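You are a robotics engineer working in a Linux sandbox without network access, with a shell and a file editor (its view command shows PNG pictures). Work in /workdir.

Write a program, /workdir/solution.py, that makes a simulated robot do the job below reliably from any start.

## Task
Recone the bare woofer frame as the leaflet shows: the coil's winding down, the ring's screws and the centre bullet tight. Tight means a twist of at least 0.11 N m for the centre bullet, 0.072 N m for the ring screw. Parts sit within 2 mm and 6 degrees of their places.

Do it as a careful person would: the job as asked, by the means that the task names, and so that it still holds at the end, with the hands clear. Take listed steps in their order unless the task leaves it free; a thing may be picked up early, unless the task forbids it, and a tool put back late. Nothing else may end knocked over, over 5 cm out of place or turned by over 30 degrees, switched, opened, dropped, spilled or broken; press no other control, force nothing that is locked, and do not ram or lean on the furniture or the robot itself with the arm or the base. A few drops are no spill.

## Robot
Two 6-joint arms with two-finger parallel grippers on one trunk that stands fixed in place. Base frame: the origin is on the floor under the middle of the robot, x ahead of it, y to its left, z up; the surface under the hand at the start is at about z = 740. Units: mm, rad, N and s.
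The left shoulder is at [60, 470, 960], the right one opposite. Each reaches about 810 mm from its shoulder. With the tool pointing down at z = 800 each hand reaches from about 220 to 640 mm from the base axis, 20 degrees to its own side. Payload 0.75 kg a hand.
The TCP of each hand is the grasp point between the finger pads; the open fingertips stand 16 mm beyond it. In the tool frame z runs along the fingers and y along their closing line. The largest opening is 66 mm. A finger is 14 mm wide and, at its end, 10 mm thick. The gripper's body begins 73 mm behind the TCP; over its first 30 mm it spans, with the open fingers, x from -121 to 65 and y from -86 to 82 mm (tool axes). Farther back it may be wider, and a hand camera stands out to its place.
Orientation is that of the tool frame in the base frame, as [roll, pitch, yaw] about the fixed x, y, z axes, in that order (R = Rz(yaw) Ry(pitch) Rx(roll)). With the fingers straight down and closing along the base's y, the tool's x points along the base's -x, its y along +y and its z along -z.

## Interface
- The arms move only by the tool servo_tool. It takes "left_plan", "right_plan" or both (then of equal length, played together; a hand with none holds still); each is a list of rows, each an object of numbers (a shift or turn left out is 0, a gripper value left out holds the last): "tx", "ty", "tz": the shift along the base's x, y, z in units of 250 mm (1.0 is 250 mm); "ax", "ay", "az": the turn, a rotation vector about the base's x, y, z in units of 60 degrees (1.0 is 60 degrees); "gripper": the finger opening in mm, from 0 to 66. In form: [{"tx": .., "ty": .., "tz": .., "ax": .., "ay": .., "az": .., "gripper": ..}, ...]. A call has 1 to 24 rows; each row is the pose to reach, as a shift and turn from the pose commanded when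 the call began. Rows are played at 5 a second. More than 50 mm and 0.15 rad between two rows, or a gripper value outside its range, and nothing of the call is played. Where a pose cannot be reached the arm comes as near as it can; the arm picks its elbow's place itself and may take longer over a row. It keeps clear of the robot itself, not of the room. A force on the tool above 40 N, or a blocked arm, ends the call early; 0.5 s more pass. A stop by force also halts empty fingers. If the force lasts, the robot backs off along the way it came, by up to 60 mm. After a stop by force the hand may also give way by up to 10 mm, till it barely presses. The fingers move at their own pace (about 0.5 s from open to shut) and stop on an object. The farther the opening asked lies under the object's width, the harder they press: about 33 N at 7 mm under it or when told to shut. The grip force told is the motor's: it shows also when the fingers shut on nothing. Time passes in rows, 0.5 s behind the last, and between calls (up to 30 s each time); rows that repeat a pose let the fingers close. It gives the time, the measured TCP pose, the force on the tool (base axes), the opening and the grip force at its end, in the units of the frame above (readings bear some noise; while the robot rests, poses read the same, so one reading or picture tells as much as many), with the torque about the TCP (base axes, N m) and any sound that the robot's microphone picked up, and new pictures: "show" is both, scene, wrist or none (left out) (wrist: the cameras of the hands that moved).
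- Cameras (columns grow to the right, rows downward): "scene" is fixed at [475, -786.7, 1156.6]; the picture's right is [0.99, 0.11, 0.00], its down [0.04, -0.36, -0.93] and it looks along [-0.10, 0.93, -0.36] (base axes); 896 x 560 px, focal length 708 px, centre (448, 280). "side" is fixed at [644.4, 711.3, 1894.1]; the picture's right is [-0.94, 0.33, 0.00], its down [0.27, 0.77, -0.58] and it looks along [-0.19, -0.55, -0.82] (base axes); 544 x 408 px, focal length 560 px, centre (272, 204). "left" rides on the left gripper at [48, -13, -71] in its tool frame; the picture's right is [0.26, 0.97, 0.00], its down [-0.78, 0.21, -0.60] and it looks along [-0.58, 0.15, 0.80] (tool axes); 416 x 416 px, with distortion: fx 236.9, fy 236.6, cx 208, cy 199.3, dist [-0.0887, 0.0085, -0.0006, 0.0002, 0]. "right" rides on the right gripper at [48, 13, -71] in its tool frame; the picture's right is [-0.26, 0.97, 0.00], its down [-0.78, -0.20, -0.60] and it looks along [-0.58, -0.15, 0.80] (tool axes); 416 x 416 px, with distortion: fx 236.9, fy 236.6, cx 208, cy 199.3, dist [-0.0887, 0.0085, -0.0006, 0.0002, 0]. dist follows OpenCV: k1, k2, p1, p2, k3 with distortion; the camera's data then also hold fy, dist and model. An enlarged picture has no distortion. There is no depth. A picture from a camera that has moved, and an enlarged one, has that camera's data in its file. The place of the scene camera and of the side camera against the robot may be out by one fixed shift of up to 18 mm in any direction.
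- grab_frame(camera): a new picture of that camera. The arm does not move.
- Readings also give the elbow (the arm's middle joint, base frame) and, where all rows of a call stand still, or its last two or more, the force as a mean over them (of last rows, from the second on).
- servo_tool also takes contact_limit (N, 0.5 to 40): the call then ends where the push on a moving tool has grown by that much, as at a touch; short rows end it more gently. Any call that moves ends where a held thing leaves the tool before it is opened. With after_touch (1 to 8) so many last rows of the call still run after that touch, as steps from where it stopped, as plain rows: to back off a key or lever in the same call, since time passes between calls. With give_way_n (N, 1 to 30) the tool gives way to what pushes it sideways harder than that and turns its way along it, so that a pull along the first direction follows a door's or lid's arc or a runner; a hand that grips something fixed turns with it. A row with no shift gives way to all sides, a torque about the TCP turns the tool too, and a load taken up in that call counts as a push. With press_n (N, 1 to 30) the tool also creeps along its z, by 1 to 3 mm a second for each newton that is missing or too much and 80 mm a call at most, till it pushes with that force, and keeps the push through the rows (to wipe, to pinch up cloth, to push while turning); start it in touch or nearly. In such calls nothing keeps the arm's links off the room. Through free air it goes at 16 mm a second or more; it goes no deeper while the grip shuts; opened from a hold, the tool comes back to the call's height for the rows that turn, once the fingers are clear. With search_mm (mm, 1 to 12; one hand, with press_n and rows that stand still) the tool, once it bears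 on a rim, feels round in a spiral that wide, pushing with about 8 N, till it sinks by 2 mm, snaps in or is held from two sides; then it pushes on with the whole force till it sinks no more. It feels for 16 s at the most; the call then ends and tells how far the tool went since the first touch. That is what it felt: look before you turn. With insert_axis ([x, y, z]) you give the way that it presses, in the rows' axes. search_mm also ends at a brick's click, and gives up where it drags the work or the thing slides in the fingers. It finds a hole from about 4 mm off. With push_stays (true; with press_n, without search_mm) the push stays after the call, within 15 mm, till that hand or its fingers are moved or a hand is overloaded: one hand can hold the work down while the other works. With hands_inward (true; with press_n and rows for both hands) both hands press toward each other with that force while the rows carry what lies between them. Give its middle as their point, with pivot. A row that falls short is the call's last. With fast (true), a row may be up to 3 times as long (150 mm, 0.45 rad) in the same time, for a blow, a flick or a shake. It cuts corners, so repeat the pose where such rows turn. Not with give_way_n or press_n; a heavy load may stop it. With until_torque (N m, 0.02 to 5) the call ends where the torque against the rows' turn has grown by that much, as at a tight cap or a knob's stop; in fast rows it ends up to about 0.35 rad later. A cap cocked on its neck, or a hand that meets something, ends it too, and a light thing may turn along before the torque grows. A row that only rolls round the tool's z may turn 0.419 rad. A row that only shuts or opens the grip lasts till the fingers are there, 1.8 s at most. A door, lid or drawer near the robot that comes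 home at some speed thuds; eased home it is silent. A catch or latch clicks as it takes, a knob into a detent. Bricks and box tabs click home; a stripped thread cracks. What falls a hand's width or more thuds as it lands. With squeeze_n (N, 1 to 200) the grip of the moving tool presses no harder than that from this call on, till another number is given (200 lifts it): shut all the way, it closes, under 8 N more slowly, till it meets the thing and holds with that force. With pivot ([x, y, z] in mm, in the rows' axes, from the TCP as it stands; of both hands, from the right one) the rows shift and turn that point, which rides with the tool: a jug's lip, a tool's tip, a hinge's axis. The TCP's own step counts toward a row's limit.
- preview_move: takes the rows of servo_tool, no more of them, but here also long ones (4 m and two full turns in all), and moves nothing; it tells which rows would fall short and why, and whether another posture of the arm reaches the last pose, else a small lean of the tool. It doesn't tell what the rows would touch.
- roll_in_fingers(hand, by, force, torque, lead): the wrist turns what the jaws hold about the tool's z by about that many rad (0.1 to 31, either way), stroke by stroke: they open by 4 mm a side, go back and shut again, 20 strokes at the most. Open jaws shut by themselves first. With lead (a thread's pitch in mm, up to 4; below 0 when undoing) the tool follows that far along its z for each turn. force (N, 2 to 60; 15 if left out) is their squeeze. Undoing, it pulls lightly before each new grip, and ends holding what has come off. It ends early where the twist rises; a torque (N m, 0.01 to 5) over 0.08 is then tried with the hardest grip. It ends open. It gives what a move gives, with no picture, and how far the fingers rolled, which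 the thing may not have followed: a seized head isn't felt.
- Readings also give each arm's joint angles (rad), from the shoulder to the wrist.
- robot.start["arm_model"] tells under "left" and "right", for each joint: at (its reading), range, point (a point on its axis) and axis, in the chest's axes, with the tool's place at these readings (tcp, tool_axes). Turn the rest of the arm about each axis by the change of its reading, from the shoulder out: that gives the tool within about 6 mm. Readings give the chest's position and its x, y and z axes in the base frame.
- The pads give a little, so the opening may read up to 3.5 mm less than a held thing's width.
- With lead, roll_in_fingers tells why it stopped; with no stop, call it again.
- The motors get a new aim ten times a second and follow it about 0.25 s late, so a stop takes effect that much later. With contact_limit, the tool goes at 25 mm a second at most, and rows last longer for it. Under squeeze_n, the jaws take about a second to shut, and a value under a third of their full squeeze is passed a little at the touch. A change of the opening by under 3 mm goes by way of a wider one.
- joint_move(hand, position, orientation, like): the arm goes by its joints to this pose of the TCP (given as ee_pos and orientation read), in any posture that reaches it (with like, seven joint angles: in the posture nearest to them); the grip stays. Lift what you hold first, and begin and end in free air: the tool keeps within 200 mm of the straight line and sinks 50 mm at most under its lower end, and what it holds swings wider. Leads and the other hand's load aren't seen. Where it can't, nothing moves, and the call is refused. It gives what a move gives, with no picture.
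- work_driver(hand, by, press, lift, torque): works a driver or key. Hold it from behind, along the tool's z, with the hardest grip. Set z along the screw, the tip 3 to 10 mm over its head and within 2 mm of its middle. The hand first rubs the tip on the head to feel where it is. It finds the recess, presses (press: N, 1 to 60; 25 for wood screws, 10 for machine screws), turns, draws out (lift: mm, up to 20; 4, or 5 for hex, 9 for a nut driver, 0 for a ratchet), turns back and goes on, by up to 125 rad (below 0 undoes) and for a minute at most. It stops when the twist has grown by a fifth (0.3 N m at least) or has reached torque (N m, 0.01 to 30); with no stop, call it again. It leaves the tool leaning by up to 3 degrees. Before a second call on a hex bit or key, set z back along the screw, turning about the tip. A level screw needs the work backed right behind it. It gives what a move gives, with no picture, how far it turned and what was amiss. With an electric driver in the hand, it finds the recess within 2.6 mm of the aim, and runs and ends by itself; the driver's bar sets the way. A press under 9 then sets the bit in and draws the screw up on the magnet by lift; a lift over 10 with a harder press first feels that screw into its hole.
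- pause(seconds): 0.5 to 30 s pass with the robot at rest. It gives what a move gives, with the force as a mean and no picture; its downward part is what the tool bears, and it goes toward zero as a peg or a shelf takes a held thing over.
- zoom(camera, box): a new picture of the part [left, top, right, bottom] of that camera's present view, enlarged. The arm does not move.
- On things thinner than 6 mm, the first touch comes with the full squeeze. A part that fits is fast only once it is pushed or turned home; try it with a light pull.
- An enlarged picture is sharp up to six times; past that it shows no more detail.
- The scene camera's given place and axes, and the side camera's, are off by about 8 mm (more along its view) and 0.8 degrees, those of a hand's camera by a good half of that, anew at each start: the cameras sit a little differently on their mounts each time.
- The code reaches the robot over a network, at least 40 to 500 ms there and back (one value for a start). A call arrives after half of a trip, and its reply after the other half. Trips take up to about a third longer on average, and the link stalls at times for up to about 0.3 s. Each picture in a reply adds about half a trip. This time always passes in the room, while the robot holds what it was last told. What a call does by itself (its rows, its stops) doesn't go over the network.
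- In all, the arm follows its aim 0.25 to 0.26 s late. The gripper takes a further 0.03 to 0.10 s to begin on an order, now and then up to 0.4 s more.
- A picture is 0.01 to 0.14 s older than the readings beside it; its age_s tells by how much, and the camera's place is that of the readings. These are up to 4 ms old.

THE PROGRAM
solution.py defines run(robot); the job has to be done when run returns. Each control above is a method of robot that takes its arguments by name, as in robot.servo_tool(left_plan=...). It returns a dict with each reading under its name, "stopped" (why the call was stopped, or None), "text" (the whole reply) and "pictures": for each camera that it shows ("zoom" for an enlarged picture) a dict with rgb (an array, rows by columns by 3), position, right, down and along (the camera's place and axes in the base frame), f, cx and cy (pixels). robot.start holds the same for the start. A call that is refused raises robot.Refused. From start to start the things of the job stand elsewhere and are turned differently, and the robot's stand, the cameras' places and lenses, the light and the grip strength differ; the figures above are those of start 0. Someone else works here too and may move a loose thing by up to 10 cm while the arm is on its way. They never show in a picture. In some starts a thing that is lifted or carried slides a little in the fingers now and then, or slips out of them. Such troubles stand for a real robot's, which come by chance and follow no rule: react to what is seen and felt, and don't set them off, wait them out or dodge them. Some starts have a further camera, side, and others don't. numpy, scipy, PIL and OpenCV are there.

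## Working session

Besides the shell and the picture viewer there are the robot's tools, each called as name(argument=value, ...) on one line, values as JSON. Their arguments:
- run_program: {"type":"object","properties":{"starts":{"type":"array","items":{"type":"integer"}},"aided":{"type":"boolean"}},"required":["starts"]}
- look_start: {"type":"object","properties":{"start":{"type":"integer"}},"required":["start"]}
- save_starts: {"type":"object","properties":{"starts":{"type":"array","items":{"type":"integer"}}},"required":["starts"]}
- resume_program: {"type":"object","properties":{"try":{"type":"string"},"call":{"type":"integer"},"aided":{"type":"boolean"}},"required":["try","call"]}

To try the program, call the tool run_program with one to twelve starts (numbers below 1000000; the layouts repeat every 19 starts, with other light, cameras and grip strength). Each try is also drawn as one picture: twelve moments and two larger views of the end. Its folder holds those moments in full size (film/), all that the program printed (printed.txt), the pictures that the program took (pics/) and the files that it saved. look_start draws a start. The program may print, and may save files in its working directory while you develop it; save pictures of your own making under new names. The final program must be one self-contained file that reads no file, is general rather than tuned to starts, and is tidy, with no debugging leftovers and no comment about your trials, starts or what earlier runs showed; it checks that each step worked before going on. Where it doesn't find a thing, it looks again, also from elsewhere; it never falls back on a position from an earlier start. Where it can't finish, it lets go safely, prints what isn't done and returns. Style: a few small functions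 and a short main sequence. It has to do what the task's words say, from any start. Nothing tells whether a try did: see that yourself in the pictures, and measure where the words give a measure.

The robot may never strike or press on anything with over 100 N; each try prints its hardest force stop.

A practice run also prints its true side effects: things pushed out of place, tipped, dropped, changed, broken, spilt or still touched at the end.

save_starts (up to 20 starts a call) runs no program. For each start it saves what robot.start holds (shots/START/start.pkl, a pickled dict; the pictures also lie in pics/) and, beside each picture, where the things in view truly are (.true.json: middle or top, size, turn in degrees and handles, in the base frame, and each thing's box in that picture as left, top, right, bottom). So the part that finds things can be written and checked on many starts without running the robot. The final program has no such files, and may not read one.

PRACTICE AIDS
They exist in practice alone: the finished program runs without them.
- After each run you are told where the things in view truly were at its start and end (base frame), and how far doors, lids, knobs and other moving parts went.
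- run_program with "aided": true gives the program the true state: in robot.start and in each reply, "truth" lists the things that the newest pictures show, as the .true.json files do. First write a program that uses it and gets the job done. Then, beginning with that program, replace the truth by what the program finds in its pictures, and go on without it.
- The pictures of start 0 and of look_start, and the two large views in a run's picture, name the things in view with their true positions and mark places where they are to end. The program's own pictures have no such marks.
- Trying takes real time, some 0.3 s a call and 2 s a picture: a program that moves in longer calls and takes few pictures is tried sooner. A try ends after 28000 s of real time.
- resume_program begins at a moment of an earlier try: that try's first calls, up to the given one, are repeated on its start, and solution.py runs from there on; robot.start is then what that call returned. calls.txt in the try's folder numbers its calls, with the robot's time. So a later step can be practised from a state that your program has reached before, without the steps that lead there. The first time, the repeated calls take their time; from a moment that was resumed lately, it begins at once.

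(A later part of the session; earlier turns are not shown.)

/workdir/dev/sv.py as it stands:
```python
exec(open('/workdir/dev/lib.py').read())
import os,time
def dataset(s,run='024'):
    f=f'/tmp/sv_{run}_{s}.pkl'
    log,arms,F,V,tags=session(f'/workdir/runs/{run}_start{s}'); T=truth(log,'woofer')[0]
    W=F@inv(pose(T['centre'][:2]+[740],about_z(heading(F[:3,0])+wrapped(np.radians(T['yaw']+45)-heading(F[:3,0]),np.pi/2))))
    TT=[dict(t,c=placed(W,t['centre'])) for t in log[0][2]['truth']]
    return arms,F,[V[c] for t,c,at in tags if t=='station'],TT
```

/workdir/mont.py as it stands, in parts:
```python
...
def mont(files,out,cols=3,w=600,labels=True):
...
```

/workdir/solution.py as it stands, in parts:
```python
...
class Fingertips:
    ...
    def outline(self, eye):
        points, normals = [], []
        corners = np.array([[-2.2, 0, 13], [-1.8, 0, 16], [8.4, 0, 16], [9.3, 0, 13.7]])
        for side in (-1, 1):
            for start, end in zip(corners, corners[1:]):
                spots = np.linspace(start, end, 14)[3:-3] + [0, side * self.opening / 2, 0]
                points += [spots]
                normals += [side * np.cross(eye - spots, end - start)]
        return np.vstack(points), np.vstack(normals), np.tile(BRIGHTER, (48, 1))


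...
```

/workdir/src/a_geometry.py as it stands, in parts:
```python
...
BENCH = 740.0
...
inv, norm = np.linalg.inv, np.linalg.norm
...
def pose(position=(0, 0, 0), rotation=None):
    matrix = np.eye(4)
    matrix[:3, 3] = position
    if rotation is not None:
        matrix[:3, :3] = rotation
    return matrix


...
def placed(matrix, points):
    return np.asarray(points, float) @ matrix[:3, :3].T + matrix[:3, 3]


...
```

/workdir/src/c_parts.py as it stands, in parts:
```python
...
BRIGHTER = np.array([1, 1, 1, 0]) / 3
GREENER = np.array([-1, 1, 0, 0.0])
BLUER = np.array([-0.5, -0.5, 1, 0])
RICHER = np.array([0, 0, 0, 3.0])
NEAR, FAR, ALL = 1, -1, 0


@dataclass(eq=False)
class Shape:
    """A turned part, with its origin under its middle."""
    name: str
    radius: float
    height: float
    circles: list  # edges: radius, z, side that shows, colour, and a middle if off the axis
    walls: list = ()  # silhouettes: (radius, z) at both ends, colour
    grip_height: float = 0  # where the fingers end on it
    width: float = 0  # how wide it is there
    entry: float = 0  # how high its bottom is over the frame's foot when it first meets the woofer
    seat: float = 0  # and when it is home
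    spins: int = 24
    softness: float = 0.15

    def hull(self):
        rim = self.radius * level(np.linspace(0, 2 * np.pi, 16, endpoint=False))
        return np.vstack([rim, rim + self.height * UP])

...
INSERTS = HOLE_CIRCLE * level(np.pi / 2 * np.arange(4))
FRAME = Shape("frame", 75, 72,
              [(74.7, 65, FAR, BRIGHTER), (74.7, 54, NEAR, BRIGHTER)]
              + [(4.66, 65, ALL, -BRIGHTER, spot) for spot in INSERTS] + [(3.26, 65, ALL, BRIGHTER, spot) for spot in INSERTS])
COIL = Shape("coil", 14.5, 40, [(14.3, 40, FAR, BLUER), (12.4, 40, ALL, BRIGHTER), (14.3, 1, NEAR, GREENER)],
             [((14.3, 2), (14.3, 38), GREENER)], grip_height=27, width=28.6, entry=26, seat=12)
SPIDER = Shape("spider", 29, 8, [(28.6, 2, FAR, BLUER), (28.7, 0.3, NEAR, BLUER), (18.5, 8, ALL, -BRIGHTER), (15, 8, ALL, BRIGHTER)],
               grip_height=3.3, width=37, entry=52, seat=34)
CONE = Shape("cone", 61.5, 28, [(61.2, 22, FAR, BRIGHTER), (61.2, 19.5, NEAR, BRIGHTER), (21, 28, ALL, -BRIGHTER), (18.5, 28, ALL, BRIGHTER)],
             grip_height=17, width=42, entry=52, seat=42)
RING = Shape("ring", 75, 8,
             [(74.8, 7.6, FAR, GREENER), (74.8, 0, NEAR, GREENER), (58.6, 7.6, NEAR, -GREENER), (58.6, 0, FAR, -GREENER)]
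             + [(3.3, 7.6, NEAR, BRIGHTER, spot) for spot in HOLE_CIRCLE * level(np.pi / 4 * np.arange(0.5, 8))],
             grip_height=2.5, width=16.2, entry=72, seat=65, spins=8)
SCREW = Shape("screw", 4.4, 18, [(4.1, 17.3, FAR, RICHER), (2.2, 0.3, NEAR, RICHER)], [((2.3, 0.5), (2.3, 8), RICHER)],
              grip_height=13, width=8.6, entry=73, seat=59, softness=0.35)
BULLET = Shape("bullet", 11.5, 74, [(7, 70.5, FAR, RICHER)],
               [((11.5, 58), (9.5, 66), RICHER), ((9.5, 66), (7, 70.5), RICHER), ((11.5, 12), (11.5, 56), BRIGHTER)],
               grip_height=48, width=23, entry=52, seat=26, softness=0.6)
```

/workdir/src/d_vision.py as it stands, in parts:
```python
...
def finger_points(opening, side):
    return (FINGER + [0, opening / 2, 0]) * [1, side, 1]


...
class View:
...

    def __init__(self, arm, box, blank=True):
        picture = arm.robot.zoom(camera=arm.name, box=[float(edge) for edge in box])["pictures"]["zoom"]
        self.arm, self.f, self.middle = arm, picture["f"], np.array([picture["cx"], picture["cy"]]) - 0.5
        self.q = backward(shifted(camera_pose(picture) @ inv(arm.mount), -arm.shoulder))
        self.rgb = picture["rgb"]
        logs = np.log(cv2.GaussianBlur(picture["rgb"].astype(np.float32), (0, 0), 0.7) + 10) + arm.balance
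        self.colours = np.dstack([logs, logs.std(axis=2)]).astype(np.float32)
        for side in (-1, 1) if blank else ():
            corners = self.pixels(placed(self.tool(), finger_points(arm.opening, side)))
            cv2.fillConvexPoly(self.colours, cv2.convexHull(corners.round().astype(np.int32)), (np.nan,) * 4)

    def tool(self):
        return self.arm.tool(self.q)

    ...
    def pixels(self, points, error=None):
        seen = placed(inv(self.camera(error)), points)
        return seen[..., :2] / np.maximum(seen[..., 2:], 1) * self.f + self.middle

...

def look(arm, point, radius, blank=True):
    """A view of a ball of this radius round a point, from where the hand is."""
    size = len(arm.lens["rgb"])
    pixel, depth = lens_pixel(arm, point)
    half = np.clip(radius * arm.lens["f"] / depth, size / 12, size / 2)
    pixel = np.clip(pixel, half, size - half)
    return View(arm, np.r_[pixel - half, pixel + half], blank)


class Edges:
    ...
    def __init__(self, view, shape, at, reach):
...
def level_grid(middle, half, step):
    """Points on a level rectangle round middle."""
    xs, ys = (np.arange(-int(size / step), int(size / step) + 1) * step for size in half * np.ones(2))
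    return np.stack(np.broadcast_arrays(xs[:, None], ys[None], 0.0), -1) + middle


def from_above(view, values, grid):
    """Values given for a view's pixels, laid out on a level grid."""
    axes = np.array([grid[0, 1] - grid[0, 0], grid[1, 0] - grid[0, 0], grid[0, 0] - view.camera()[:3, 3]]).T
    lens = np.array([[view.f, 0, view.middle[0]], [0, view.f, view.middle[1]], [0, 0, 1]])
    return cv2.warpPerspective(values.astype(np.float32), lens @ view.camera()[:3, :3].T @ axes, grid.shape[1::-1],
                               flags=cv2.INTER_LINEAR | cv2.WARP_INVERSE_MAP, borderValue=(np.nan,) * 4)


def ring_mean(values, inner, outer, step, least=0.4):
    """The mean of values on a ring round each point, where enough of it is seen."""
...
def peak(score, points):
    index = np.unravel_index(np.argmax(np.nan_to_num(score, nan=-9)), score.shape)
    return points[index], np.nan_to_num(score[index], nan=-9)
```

View /workdir/v/a.png

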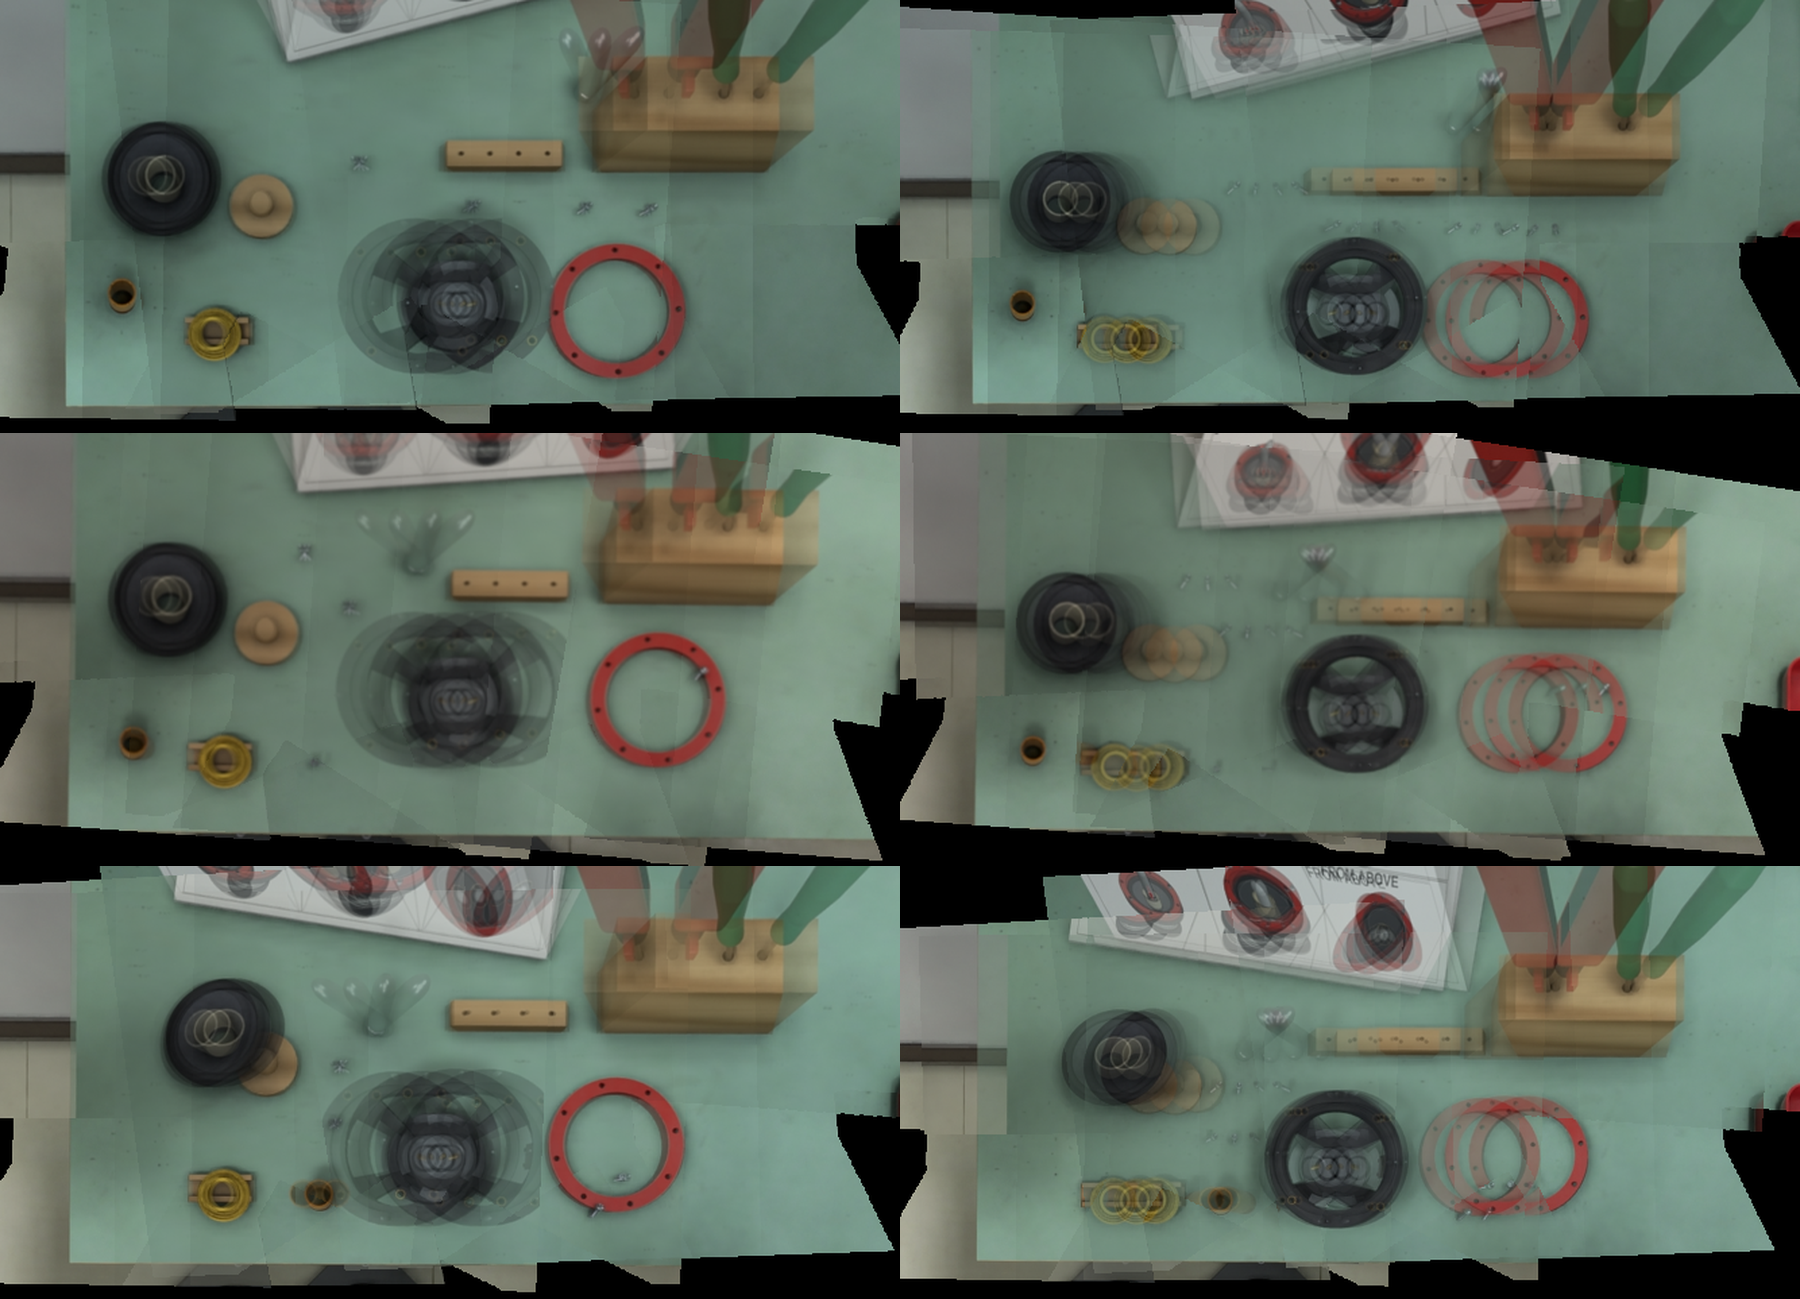

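```bash
cd /workdir && python3 - <<'E'
s=open('src/d_vision.py').read()
s=s.replace('''    def __init__(self, arm, box, blank=True):''','''    def __init__(self, arm, box):''')
s=s.replace('''        for side in (-1, 1) if blank else ():
            corners = self.pixels(placed(self.tool(), finger_points(arm.opening, side)))
            cv2.fillConvexPoly(self.colours, cv2.convexHull(corners.round().astype(np.int32)), (np.nan,) * 4)
''','''        for side in (-1, 1):
            self.blank(placed(self.tool(), finger_points(arm.opening, side)))

    def blank(self, points):
        cv2.fillConvexPoly(self.colours, cv2.convexHull(self.pixels(points).round().astype(np.int32)), (np.nan,) * 4)
''')
s=s.replace('def look(arm, point, radius, blank=True):','def look(arm, point, radius):').replace('pixel + half], blank)','pixel + half])')
open('src/d_vision.py','w').write(s)
s=open('src/c_parts.py').read()
s=s.replace('''NEAR, FAR, ALL = 1, -1, 0
''','''NEAR, FAR, ALL = 1, -1, 0

# Tones are greenness, blueness and brightness against the bench: their middles and their spreads.
BENCH_LOGS = np.array([-0.07, 0.09, -0.02])
BLACK = (-0.16, 0.07, -0.85), (0.12, 0.12, 0.5)
RED = (-1.07, -0.5, -0.3), (0.35, 0.3, 1)
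YELLOW = (-0.38, -0.97, -0.5), (0.2, 0.3, 1)
AMBER = (-0.47, -0.68, -0.4), (0.15, 0.22, 0.6)
WOOD = (-0.39, -0.45, -0.05), (0.12, 0.15, 0.5)
STEEL = (-0.14, 0.05, 0), (0.08, 0.07, 0.7)
PAPER = (-0.17, 0, 0.25), (0.08, 0.1, 0.4)
''')
s=s.replace('''    circles: list  #''','''    mark: tuple  # its tone, and the height and the two radii at which that shows from above
    circles: list  #''')
s=s.replace('Shape("frame", 75, 72,','Shape("frame", 75, 72, (BLACK, 65, 63, 74),')
s=s.replace('Shape("coil", 14.5, 40, [','Shape("coil", 14.5, 40, (AMBER, 39, 11, 15),\n             [')
s=s.replace('Shape("spider", 29, 8, [','Shape("spider", 29, 8, (YELLOW, 14, 16, 28),\n               [')
s=s.replace('Shape("cone", 61.5, 28, [','Shape("cone", 61.5, 28, (BLACK, 24, 28, 60),\n             [')
s=s.replace('Shape("ring", 75, 8,','Shape("ring", 75, 8, (RED, 6, 60, 74),')
s=s.replace('Shape("screw", 4.4, 18, [','Shape("screw", 4.4, 18, (STEEL, 15, 0, 4.5),\n              [')
s=s.replace('Shape("bullet", 11.5, 74, [','Shape("bullet", 11.5, 74, (STEEL, 64, 0, 10), [')
open('src/c_parts.py','w').write(s)
E
cat > src/g_survey.py <<'E'


# ---------------------------------------------------------------- survey

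def bench_grid(z):
    return level_grid([460, -30, z], [230, 510], 1.5)


def bench_logs(view):
    """The bench's colour in a view from above."""
    logs = from_above(view, view.colours, level_grid([420, -30, BENCH], [150, 420], 6))[..., :3]
    logs = logs[np.isfinite(logs).all(axis=2)]
    greenness = logs @ GREENER[:3]
    return np.median(logs[abs(greenness - np.percentile(greenness, 70)) < 0.04], axis=0)


def tone_map(views, tone, z):
    """How well the bench's plan at this height shows a tone, in the mean of the views."""
    maps = []
    for view in views:
        tones = (view.colours[..., :3] - view.bench) @ np.array([GREENER, BLUER, BRIGHTER])[:, :3].T
        maps.append(from_above(view, np.exp(-np.sum(((tones - tone[0]) / tone[1]) ** 2, axis=2)), bench_grid(z)))
    count = np.isfinite(maps).sum(axis=0)
    return np.where(count, np.nansum(maps, axis=0) / np.maximum(count, 1), np.nan)


def spots(views, shape):
    """Places where the shape's mark shows, the likeliest first, with their scores."""
    tone, z, inner, outer = shape.mark
    shows, grid = tone_map(views, tone, BENCH + z), bench_grid(BENCH + z)
    score = ring_mean(shows, inner, outer, 1.5) - 1.5 * ring_mean(shows, outer + 4, outer + 10, 1.5)
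    while True:
        spot, value = peak(score, grid)
        yield spot, value
        score[norm(grid - spot, axis=2) < outer + 10] = np.nan
E
git mv 2>/dev/null; mv src/g_handling.py src/h_handling.py
cat > dev/q22.py <<'E'
exec(open('/workdir/dev/sv.py').read())
NM={FRAME:'woofer',CONE:'cone',SPIDER:'spider',RING:'clamp',COIL:'coil',BULLET:'bullet',SCREW:'ring screw'}
for s in sys.argv[1:]:
    arms,F,views,TT=dataset(s); t0=time.time()
    views=[v for v in views if np.isfinite(from_above(v,v.colours[...,0],level_grid([420,-30,BENCH],[150,420],6))).sum()>300]
    for v in views: v.bench=bench_logs(v)
    o=f'{s} {len(views)}'
    for sh in NM:
        tr=np.array([t['c'] for t in TT if NM[sh] in t['name']]); g=spots(views,sh); o+=f' | {sh.name}'
        for i in range(len(tr)+2):
            p,q=next(g); d=norm(tr[:,:2]-p[:2],axis=1).min(); o+=f' {q:.2f}'+(f'/{d:.0f}' if d<15 else f'*({p[0]:.0f},{p[1]:.0f})' if q>.12 else '*')
        if sh not in(RING,SCREW):
            for v in views: v.blank(placed(pose([*tr[0,:2],tr[0,2]-sh.height/2]),sh.hull()))
    print(o,round(time.time()-t0,1))
E
python3 dev/q22.py 0 1 2 3 4 5 6 8 11 14 15 17 2>&1 | tail -20
```

```text
0 8 | frame 0.71/0 0.15*(454,274) 0.07* | cone 0.53/2 0.07* 0.06* | spider 0.78/2 0.05* 0.04* | ring 0.77/1 0.06* 0.05* | coil 0.45/2 0.09* 0.08* | bullet 0.52/4 0.21*(668,364) 0.17*(572,-540) | screw 0.40/1 0.36/2 0.31/3 0.27/3 0.13*(690,-86) 0.10* 2.2
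1 8 | frame 0.69/1 0.16*(446,340) 0.12* | cone 0.65/3 0.12* 0.11* | spider 0.76/2 0.09* 0.05* | ring 0.81/2 0.21*(410,-502) 0.05* | coil 0.31/2 0.09* 0.07* | bullet 0.43/2 0.29*(566,-538) 0.25*(616,-536) | screw 0.37/1 0.35/1 0.34/1 0.30/0 0.28*(667,224) 0.24*(684,333) 3.0
2 8 | frame 0.72/1 0.19*(432,318) 0.14*(690,-74) | cone 0.55/2 0.19*(230,-66) 0.09* | spider 0.76/3 0.09* 0.04* | ring 0.86/1 0.21*(427,-498) 0.07* | coil 0.23/1 0.08* 0.06* | bullet 0.60/0 0.28*(632,-526) 0.26*(686,135) | screw 0.53/1 0.45/1 0.39/1 0.38/1 0.30*(690,208) 0.23*(250,-64) 2.7
3 8 | frame 0.70/0 0.16*(468,268) 0.09* | cone 0.57/2 0.10* 0.10* | spider 0.78/1 0.05* 0.04* | ring 0.83/1 0.04* 0.04* | coil 0.45/0 0.07* 0.04* | bullet 0.58/3 0.21*(662,64) 0.14*(690,-69) | screw 0.40/1 0.34/1 0.34/1 0.32/1 0.26*(248,63) 0.24*(676,-70) 2.1
4 8 | frame 0.68/1 0.12*(572,207) 0.10* | cone 0.48/4 0.32*(230,82) 0.13*(230,236) | spider 0.75/5 0.07* 0.05* | ring 0.85/1 0.15*(438,-522) 0.05* | coil 0.27/3 0.06* 0.06* | bullet 0.53/2 0.25*(673,132) 0.22*(678,160) | screw 0.40/3 0.39/2 0.31/1 0.28/1 0.23*(230,141) 0.20*(259,216) 2.2
5 8 | frame 0.70/1 0.15*(440,231) 0.10* | cone 0.62/1 0.23*(230,-69) 0.10* | spider 0.77/1 0.10* 0.05* | ring 0.80/1 0.22*(397,-495) 0.13*(481,-540) | coil 0.19/1 0.09* 0.04* | bullet 0.56/2 0.18*(678,170) 0.17*(648,272) | screw 0.30/1 0.29/0 0.26/1 0.21/1 0.20*(614,-514) 0.20*(674,288) 2.2
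6 8 | frame 0.72/1 0.12* 0.10* | cone 0.63/1 0.10* 0.08* | spider 0.75/0 0.08* 0.05* | ring 0.78/2 0.08* 0.07* | coil 0.32/1 0.09* 0.06* | bullet 0.57/2 0.18*(673,244) 0.18*(673,81) | screw 0.35/2 0.35/1 0.28/1 0.27/1 0.20*(690,-56) 0.14*(642,150) 2.2
8 8 | frame 0.70/0 0.10* 0.10* | cone 0.53/1 0.23*(690,-96) 0.14*(690,9) | spider 0.74/1 0.10* 0.04* | ring 0.79/1 0.07* 0.07* | coil 0.18/1 0.08* 0.06* | bullet 0.40/1 0.22*(674,14) 0.19*(668,148) | screw 0.49/0 0.36/1 0.33/1 0.24*(664,12) 0.22/1 0.12* 2.1
11 8 | frame 0.65/0 0.15*(392,272) 0.10* | cone 0.64/3 0.17*(656,34) 0.13*(649,-102) | spider 0.76/2 0.09* 0.05* | ring 0.70/1 0.10* 0.09* | coil 0.28/1 0.10* 0.05* | bullet 0.59/2 0.22*(626,33) 0.18*(648,405) | screw 0.51/1 0.40/3 0.40/1 0.34/1 0.28*(616,34) 0.26*(625,-94) 2.5
14 8 | frame 0.69/2 0.13*(460,219) 0.11* | cone 0.54/2 0.33*(684,-80) 0.22*(230,64) | spider 0.76/2 0.05* 0.04* | ring 0.82/1 0.07* 0.05* | coil 0.39/1 0.06* 0.05* | bullet 0.52/2 0.29*(670,196) 0.25*(666,60) | screw 0.53/2 0.41/2 0.37/1 0.37/1 0.27*(655,64) 0.14*(662,-63) 2.3
15 8 | frame 0.71/1 0.16*(688,82) 0.15*(440,351) | cone 0.65/2 0.22*(690,242) 0.14*(690,130) | spider 0.73/1 0.07* 0.07* | ring 0.80/1 0.19*(391,-501) 0.06* | coil 0.38/2 0.09* 0.05* | bullet 0.58/2 0.35*(505,480) 0.32*(571,-534) | screw 0.35/1 0.35/2 0.31*(654,237) 0.30/2 0.29/2 0.28*(679,352) 2.3
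17 8 | frame 0.72/2 0.14*(432,180) 0.12* | cone 0.56/2 0.10* 0.09* | spider 0.70/4 0.10* 0.05* | ring 0.81/2 0.05* 0.03* | coil 0.23/1 0.14*(332,159) 0.06* | bullet 0.46/2 0.30*(644,-321) 0.13*(654,-237) | screw 0.35/1 0.34/1 0.31/2 0.24/3 0.21*(690,-24) 0.15*(644,-240) 2.2
```

```bash
cd /workdir && cat > dev/q23.py <<'E'
exec(open('/workdir/dev/sv.py').read())
ims=[]
for s in sys.argv[1:]:
    arms,F,views,TT=dataset(s)
    views=[v for v in views if np.isfinite(from_above(v,v.colours[...,0],level_grid([420,-30,BENCH],[150,420],6))).sum()>300]
    for v in views: v.bench=bench_logs(v)
    d=[t for t in TT if t['name'].startswith('electric')][0]['c']; o=s
    for z in(790,800):
        g=bench_grid(z); w=np.nan_to_num(tone_map(views,WOOD,z))
        sc=cv2.blur(w,(131,53))-cv2.blur(w,(161,83))
        p,q=peak(sc,g); o+=f' {p[:2]-d[:2]} {q:.2f}'
    pa=np.nan_to_num(tone_map(views,PAPER,BENCH)); be=np.nan_to_num(tone_map(views,((0,0,0),(.06,.06,.6)),BENCH))
    print(o); ims.append((np.dstack([w,be,pa])[::-1,::-1]*255).astype(np.uint8))
mont(ims,'v/a.png',3,620)
E
python3 dev/q23.py 0 1 2 3 4 5 6 8 11 14 15 17 2>&1 | tail -20
```

```text
0 [ 11.83 -45.47] 0.22 [  2.83 -46.97] 0.24
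1 [  9.43 -46.8 ] 0.22 [  0.43 -43.8 ] 0.23
2 [ 12.9 -45.3] 0.21 [  3.9 -42.3] 0.22
3 [ -4.24 -42.75] 0.21 [ -8.74 -44.25] 0.22
4 [ 14.14 -38.18] 0.21 [  3.64 -41.18] 0.23
5 [ 13.36 -41.6 ] 0.21 [  4.36 -41.6 ] 0.22
6 [ -0.85 -45.02] 0.22 [ -8.35 -45.02] 0.23
8 [ -7.31 -45.94] 0.24 [-13.31 -44.44] 0.25
11 [  9.14 -45.07] 0.22 [  1.64 -42.07] 0.23
14 [ -3.89 -43.01] 0.21 [  0.61 -44.51] 0.22
15 [ 11.2 -46.9] 0.21 [  2.2 -43.9] 0.22
17 [ -1.97 -43.33] 0.21 [ -7.97 -43.33] 0.22
```

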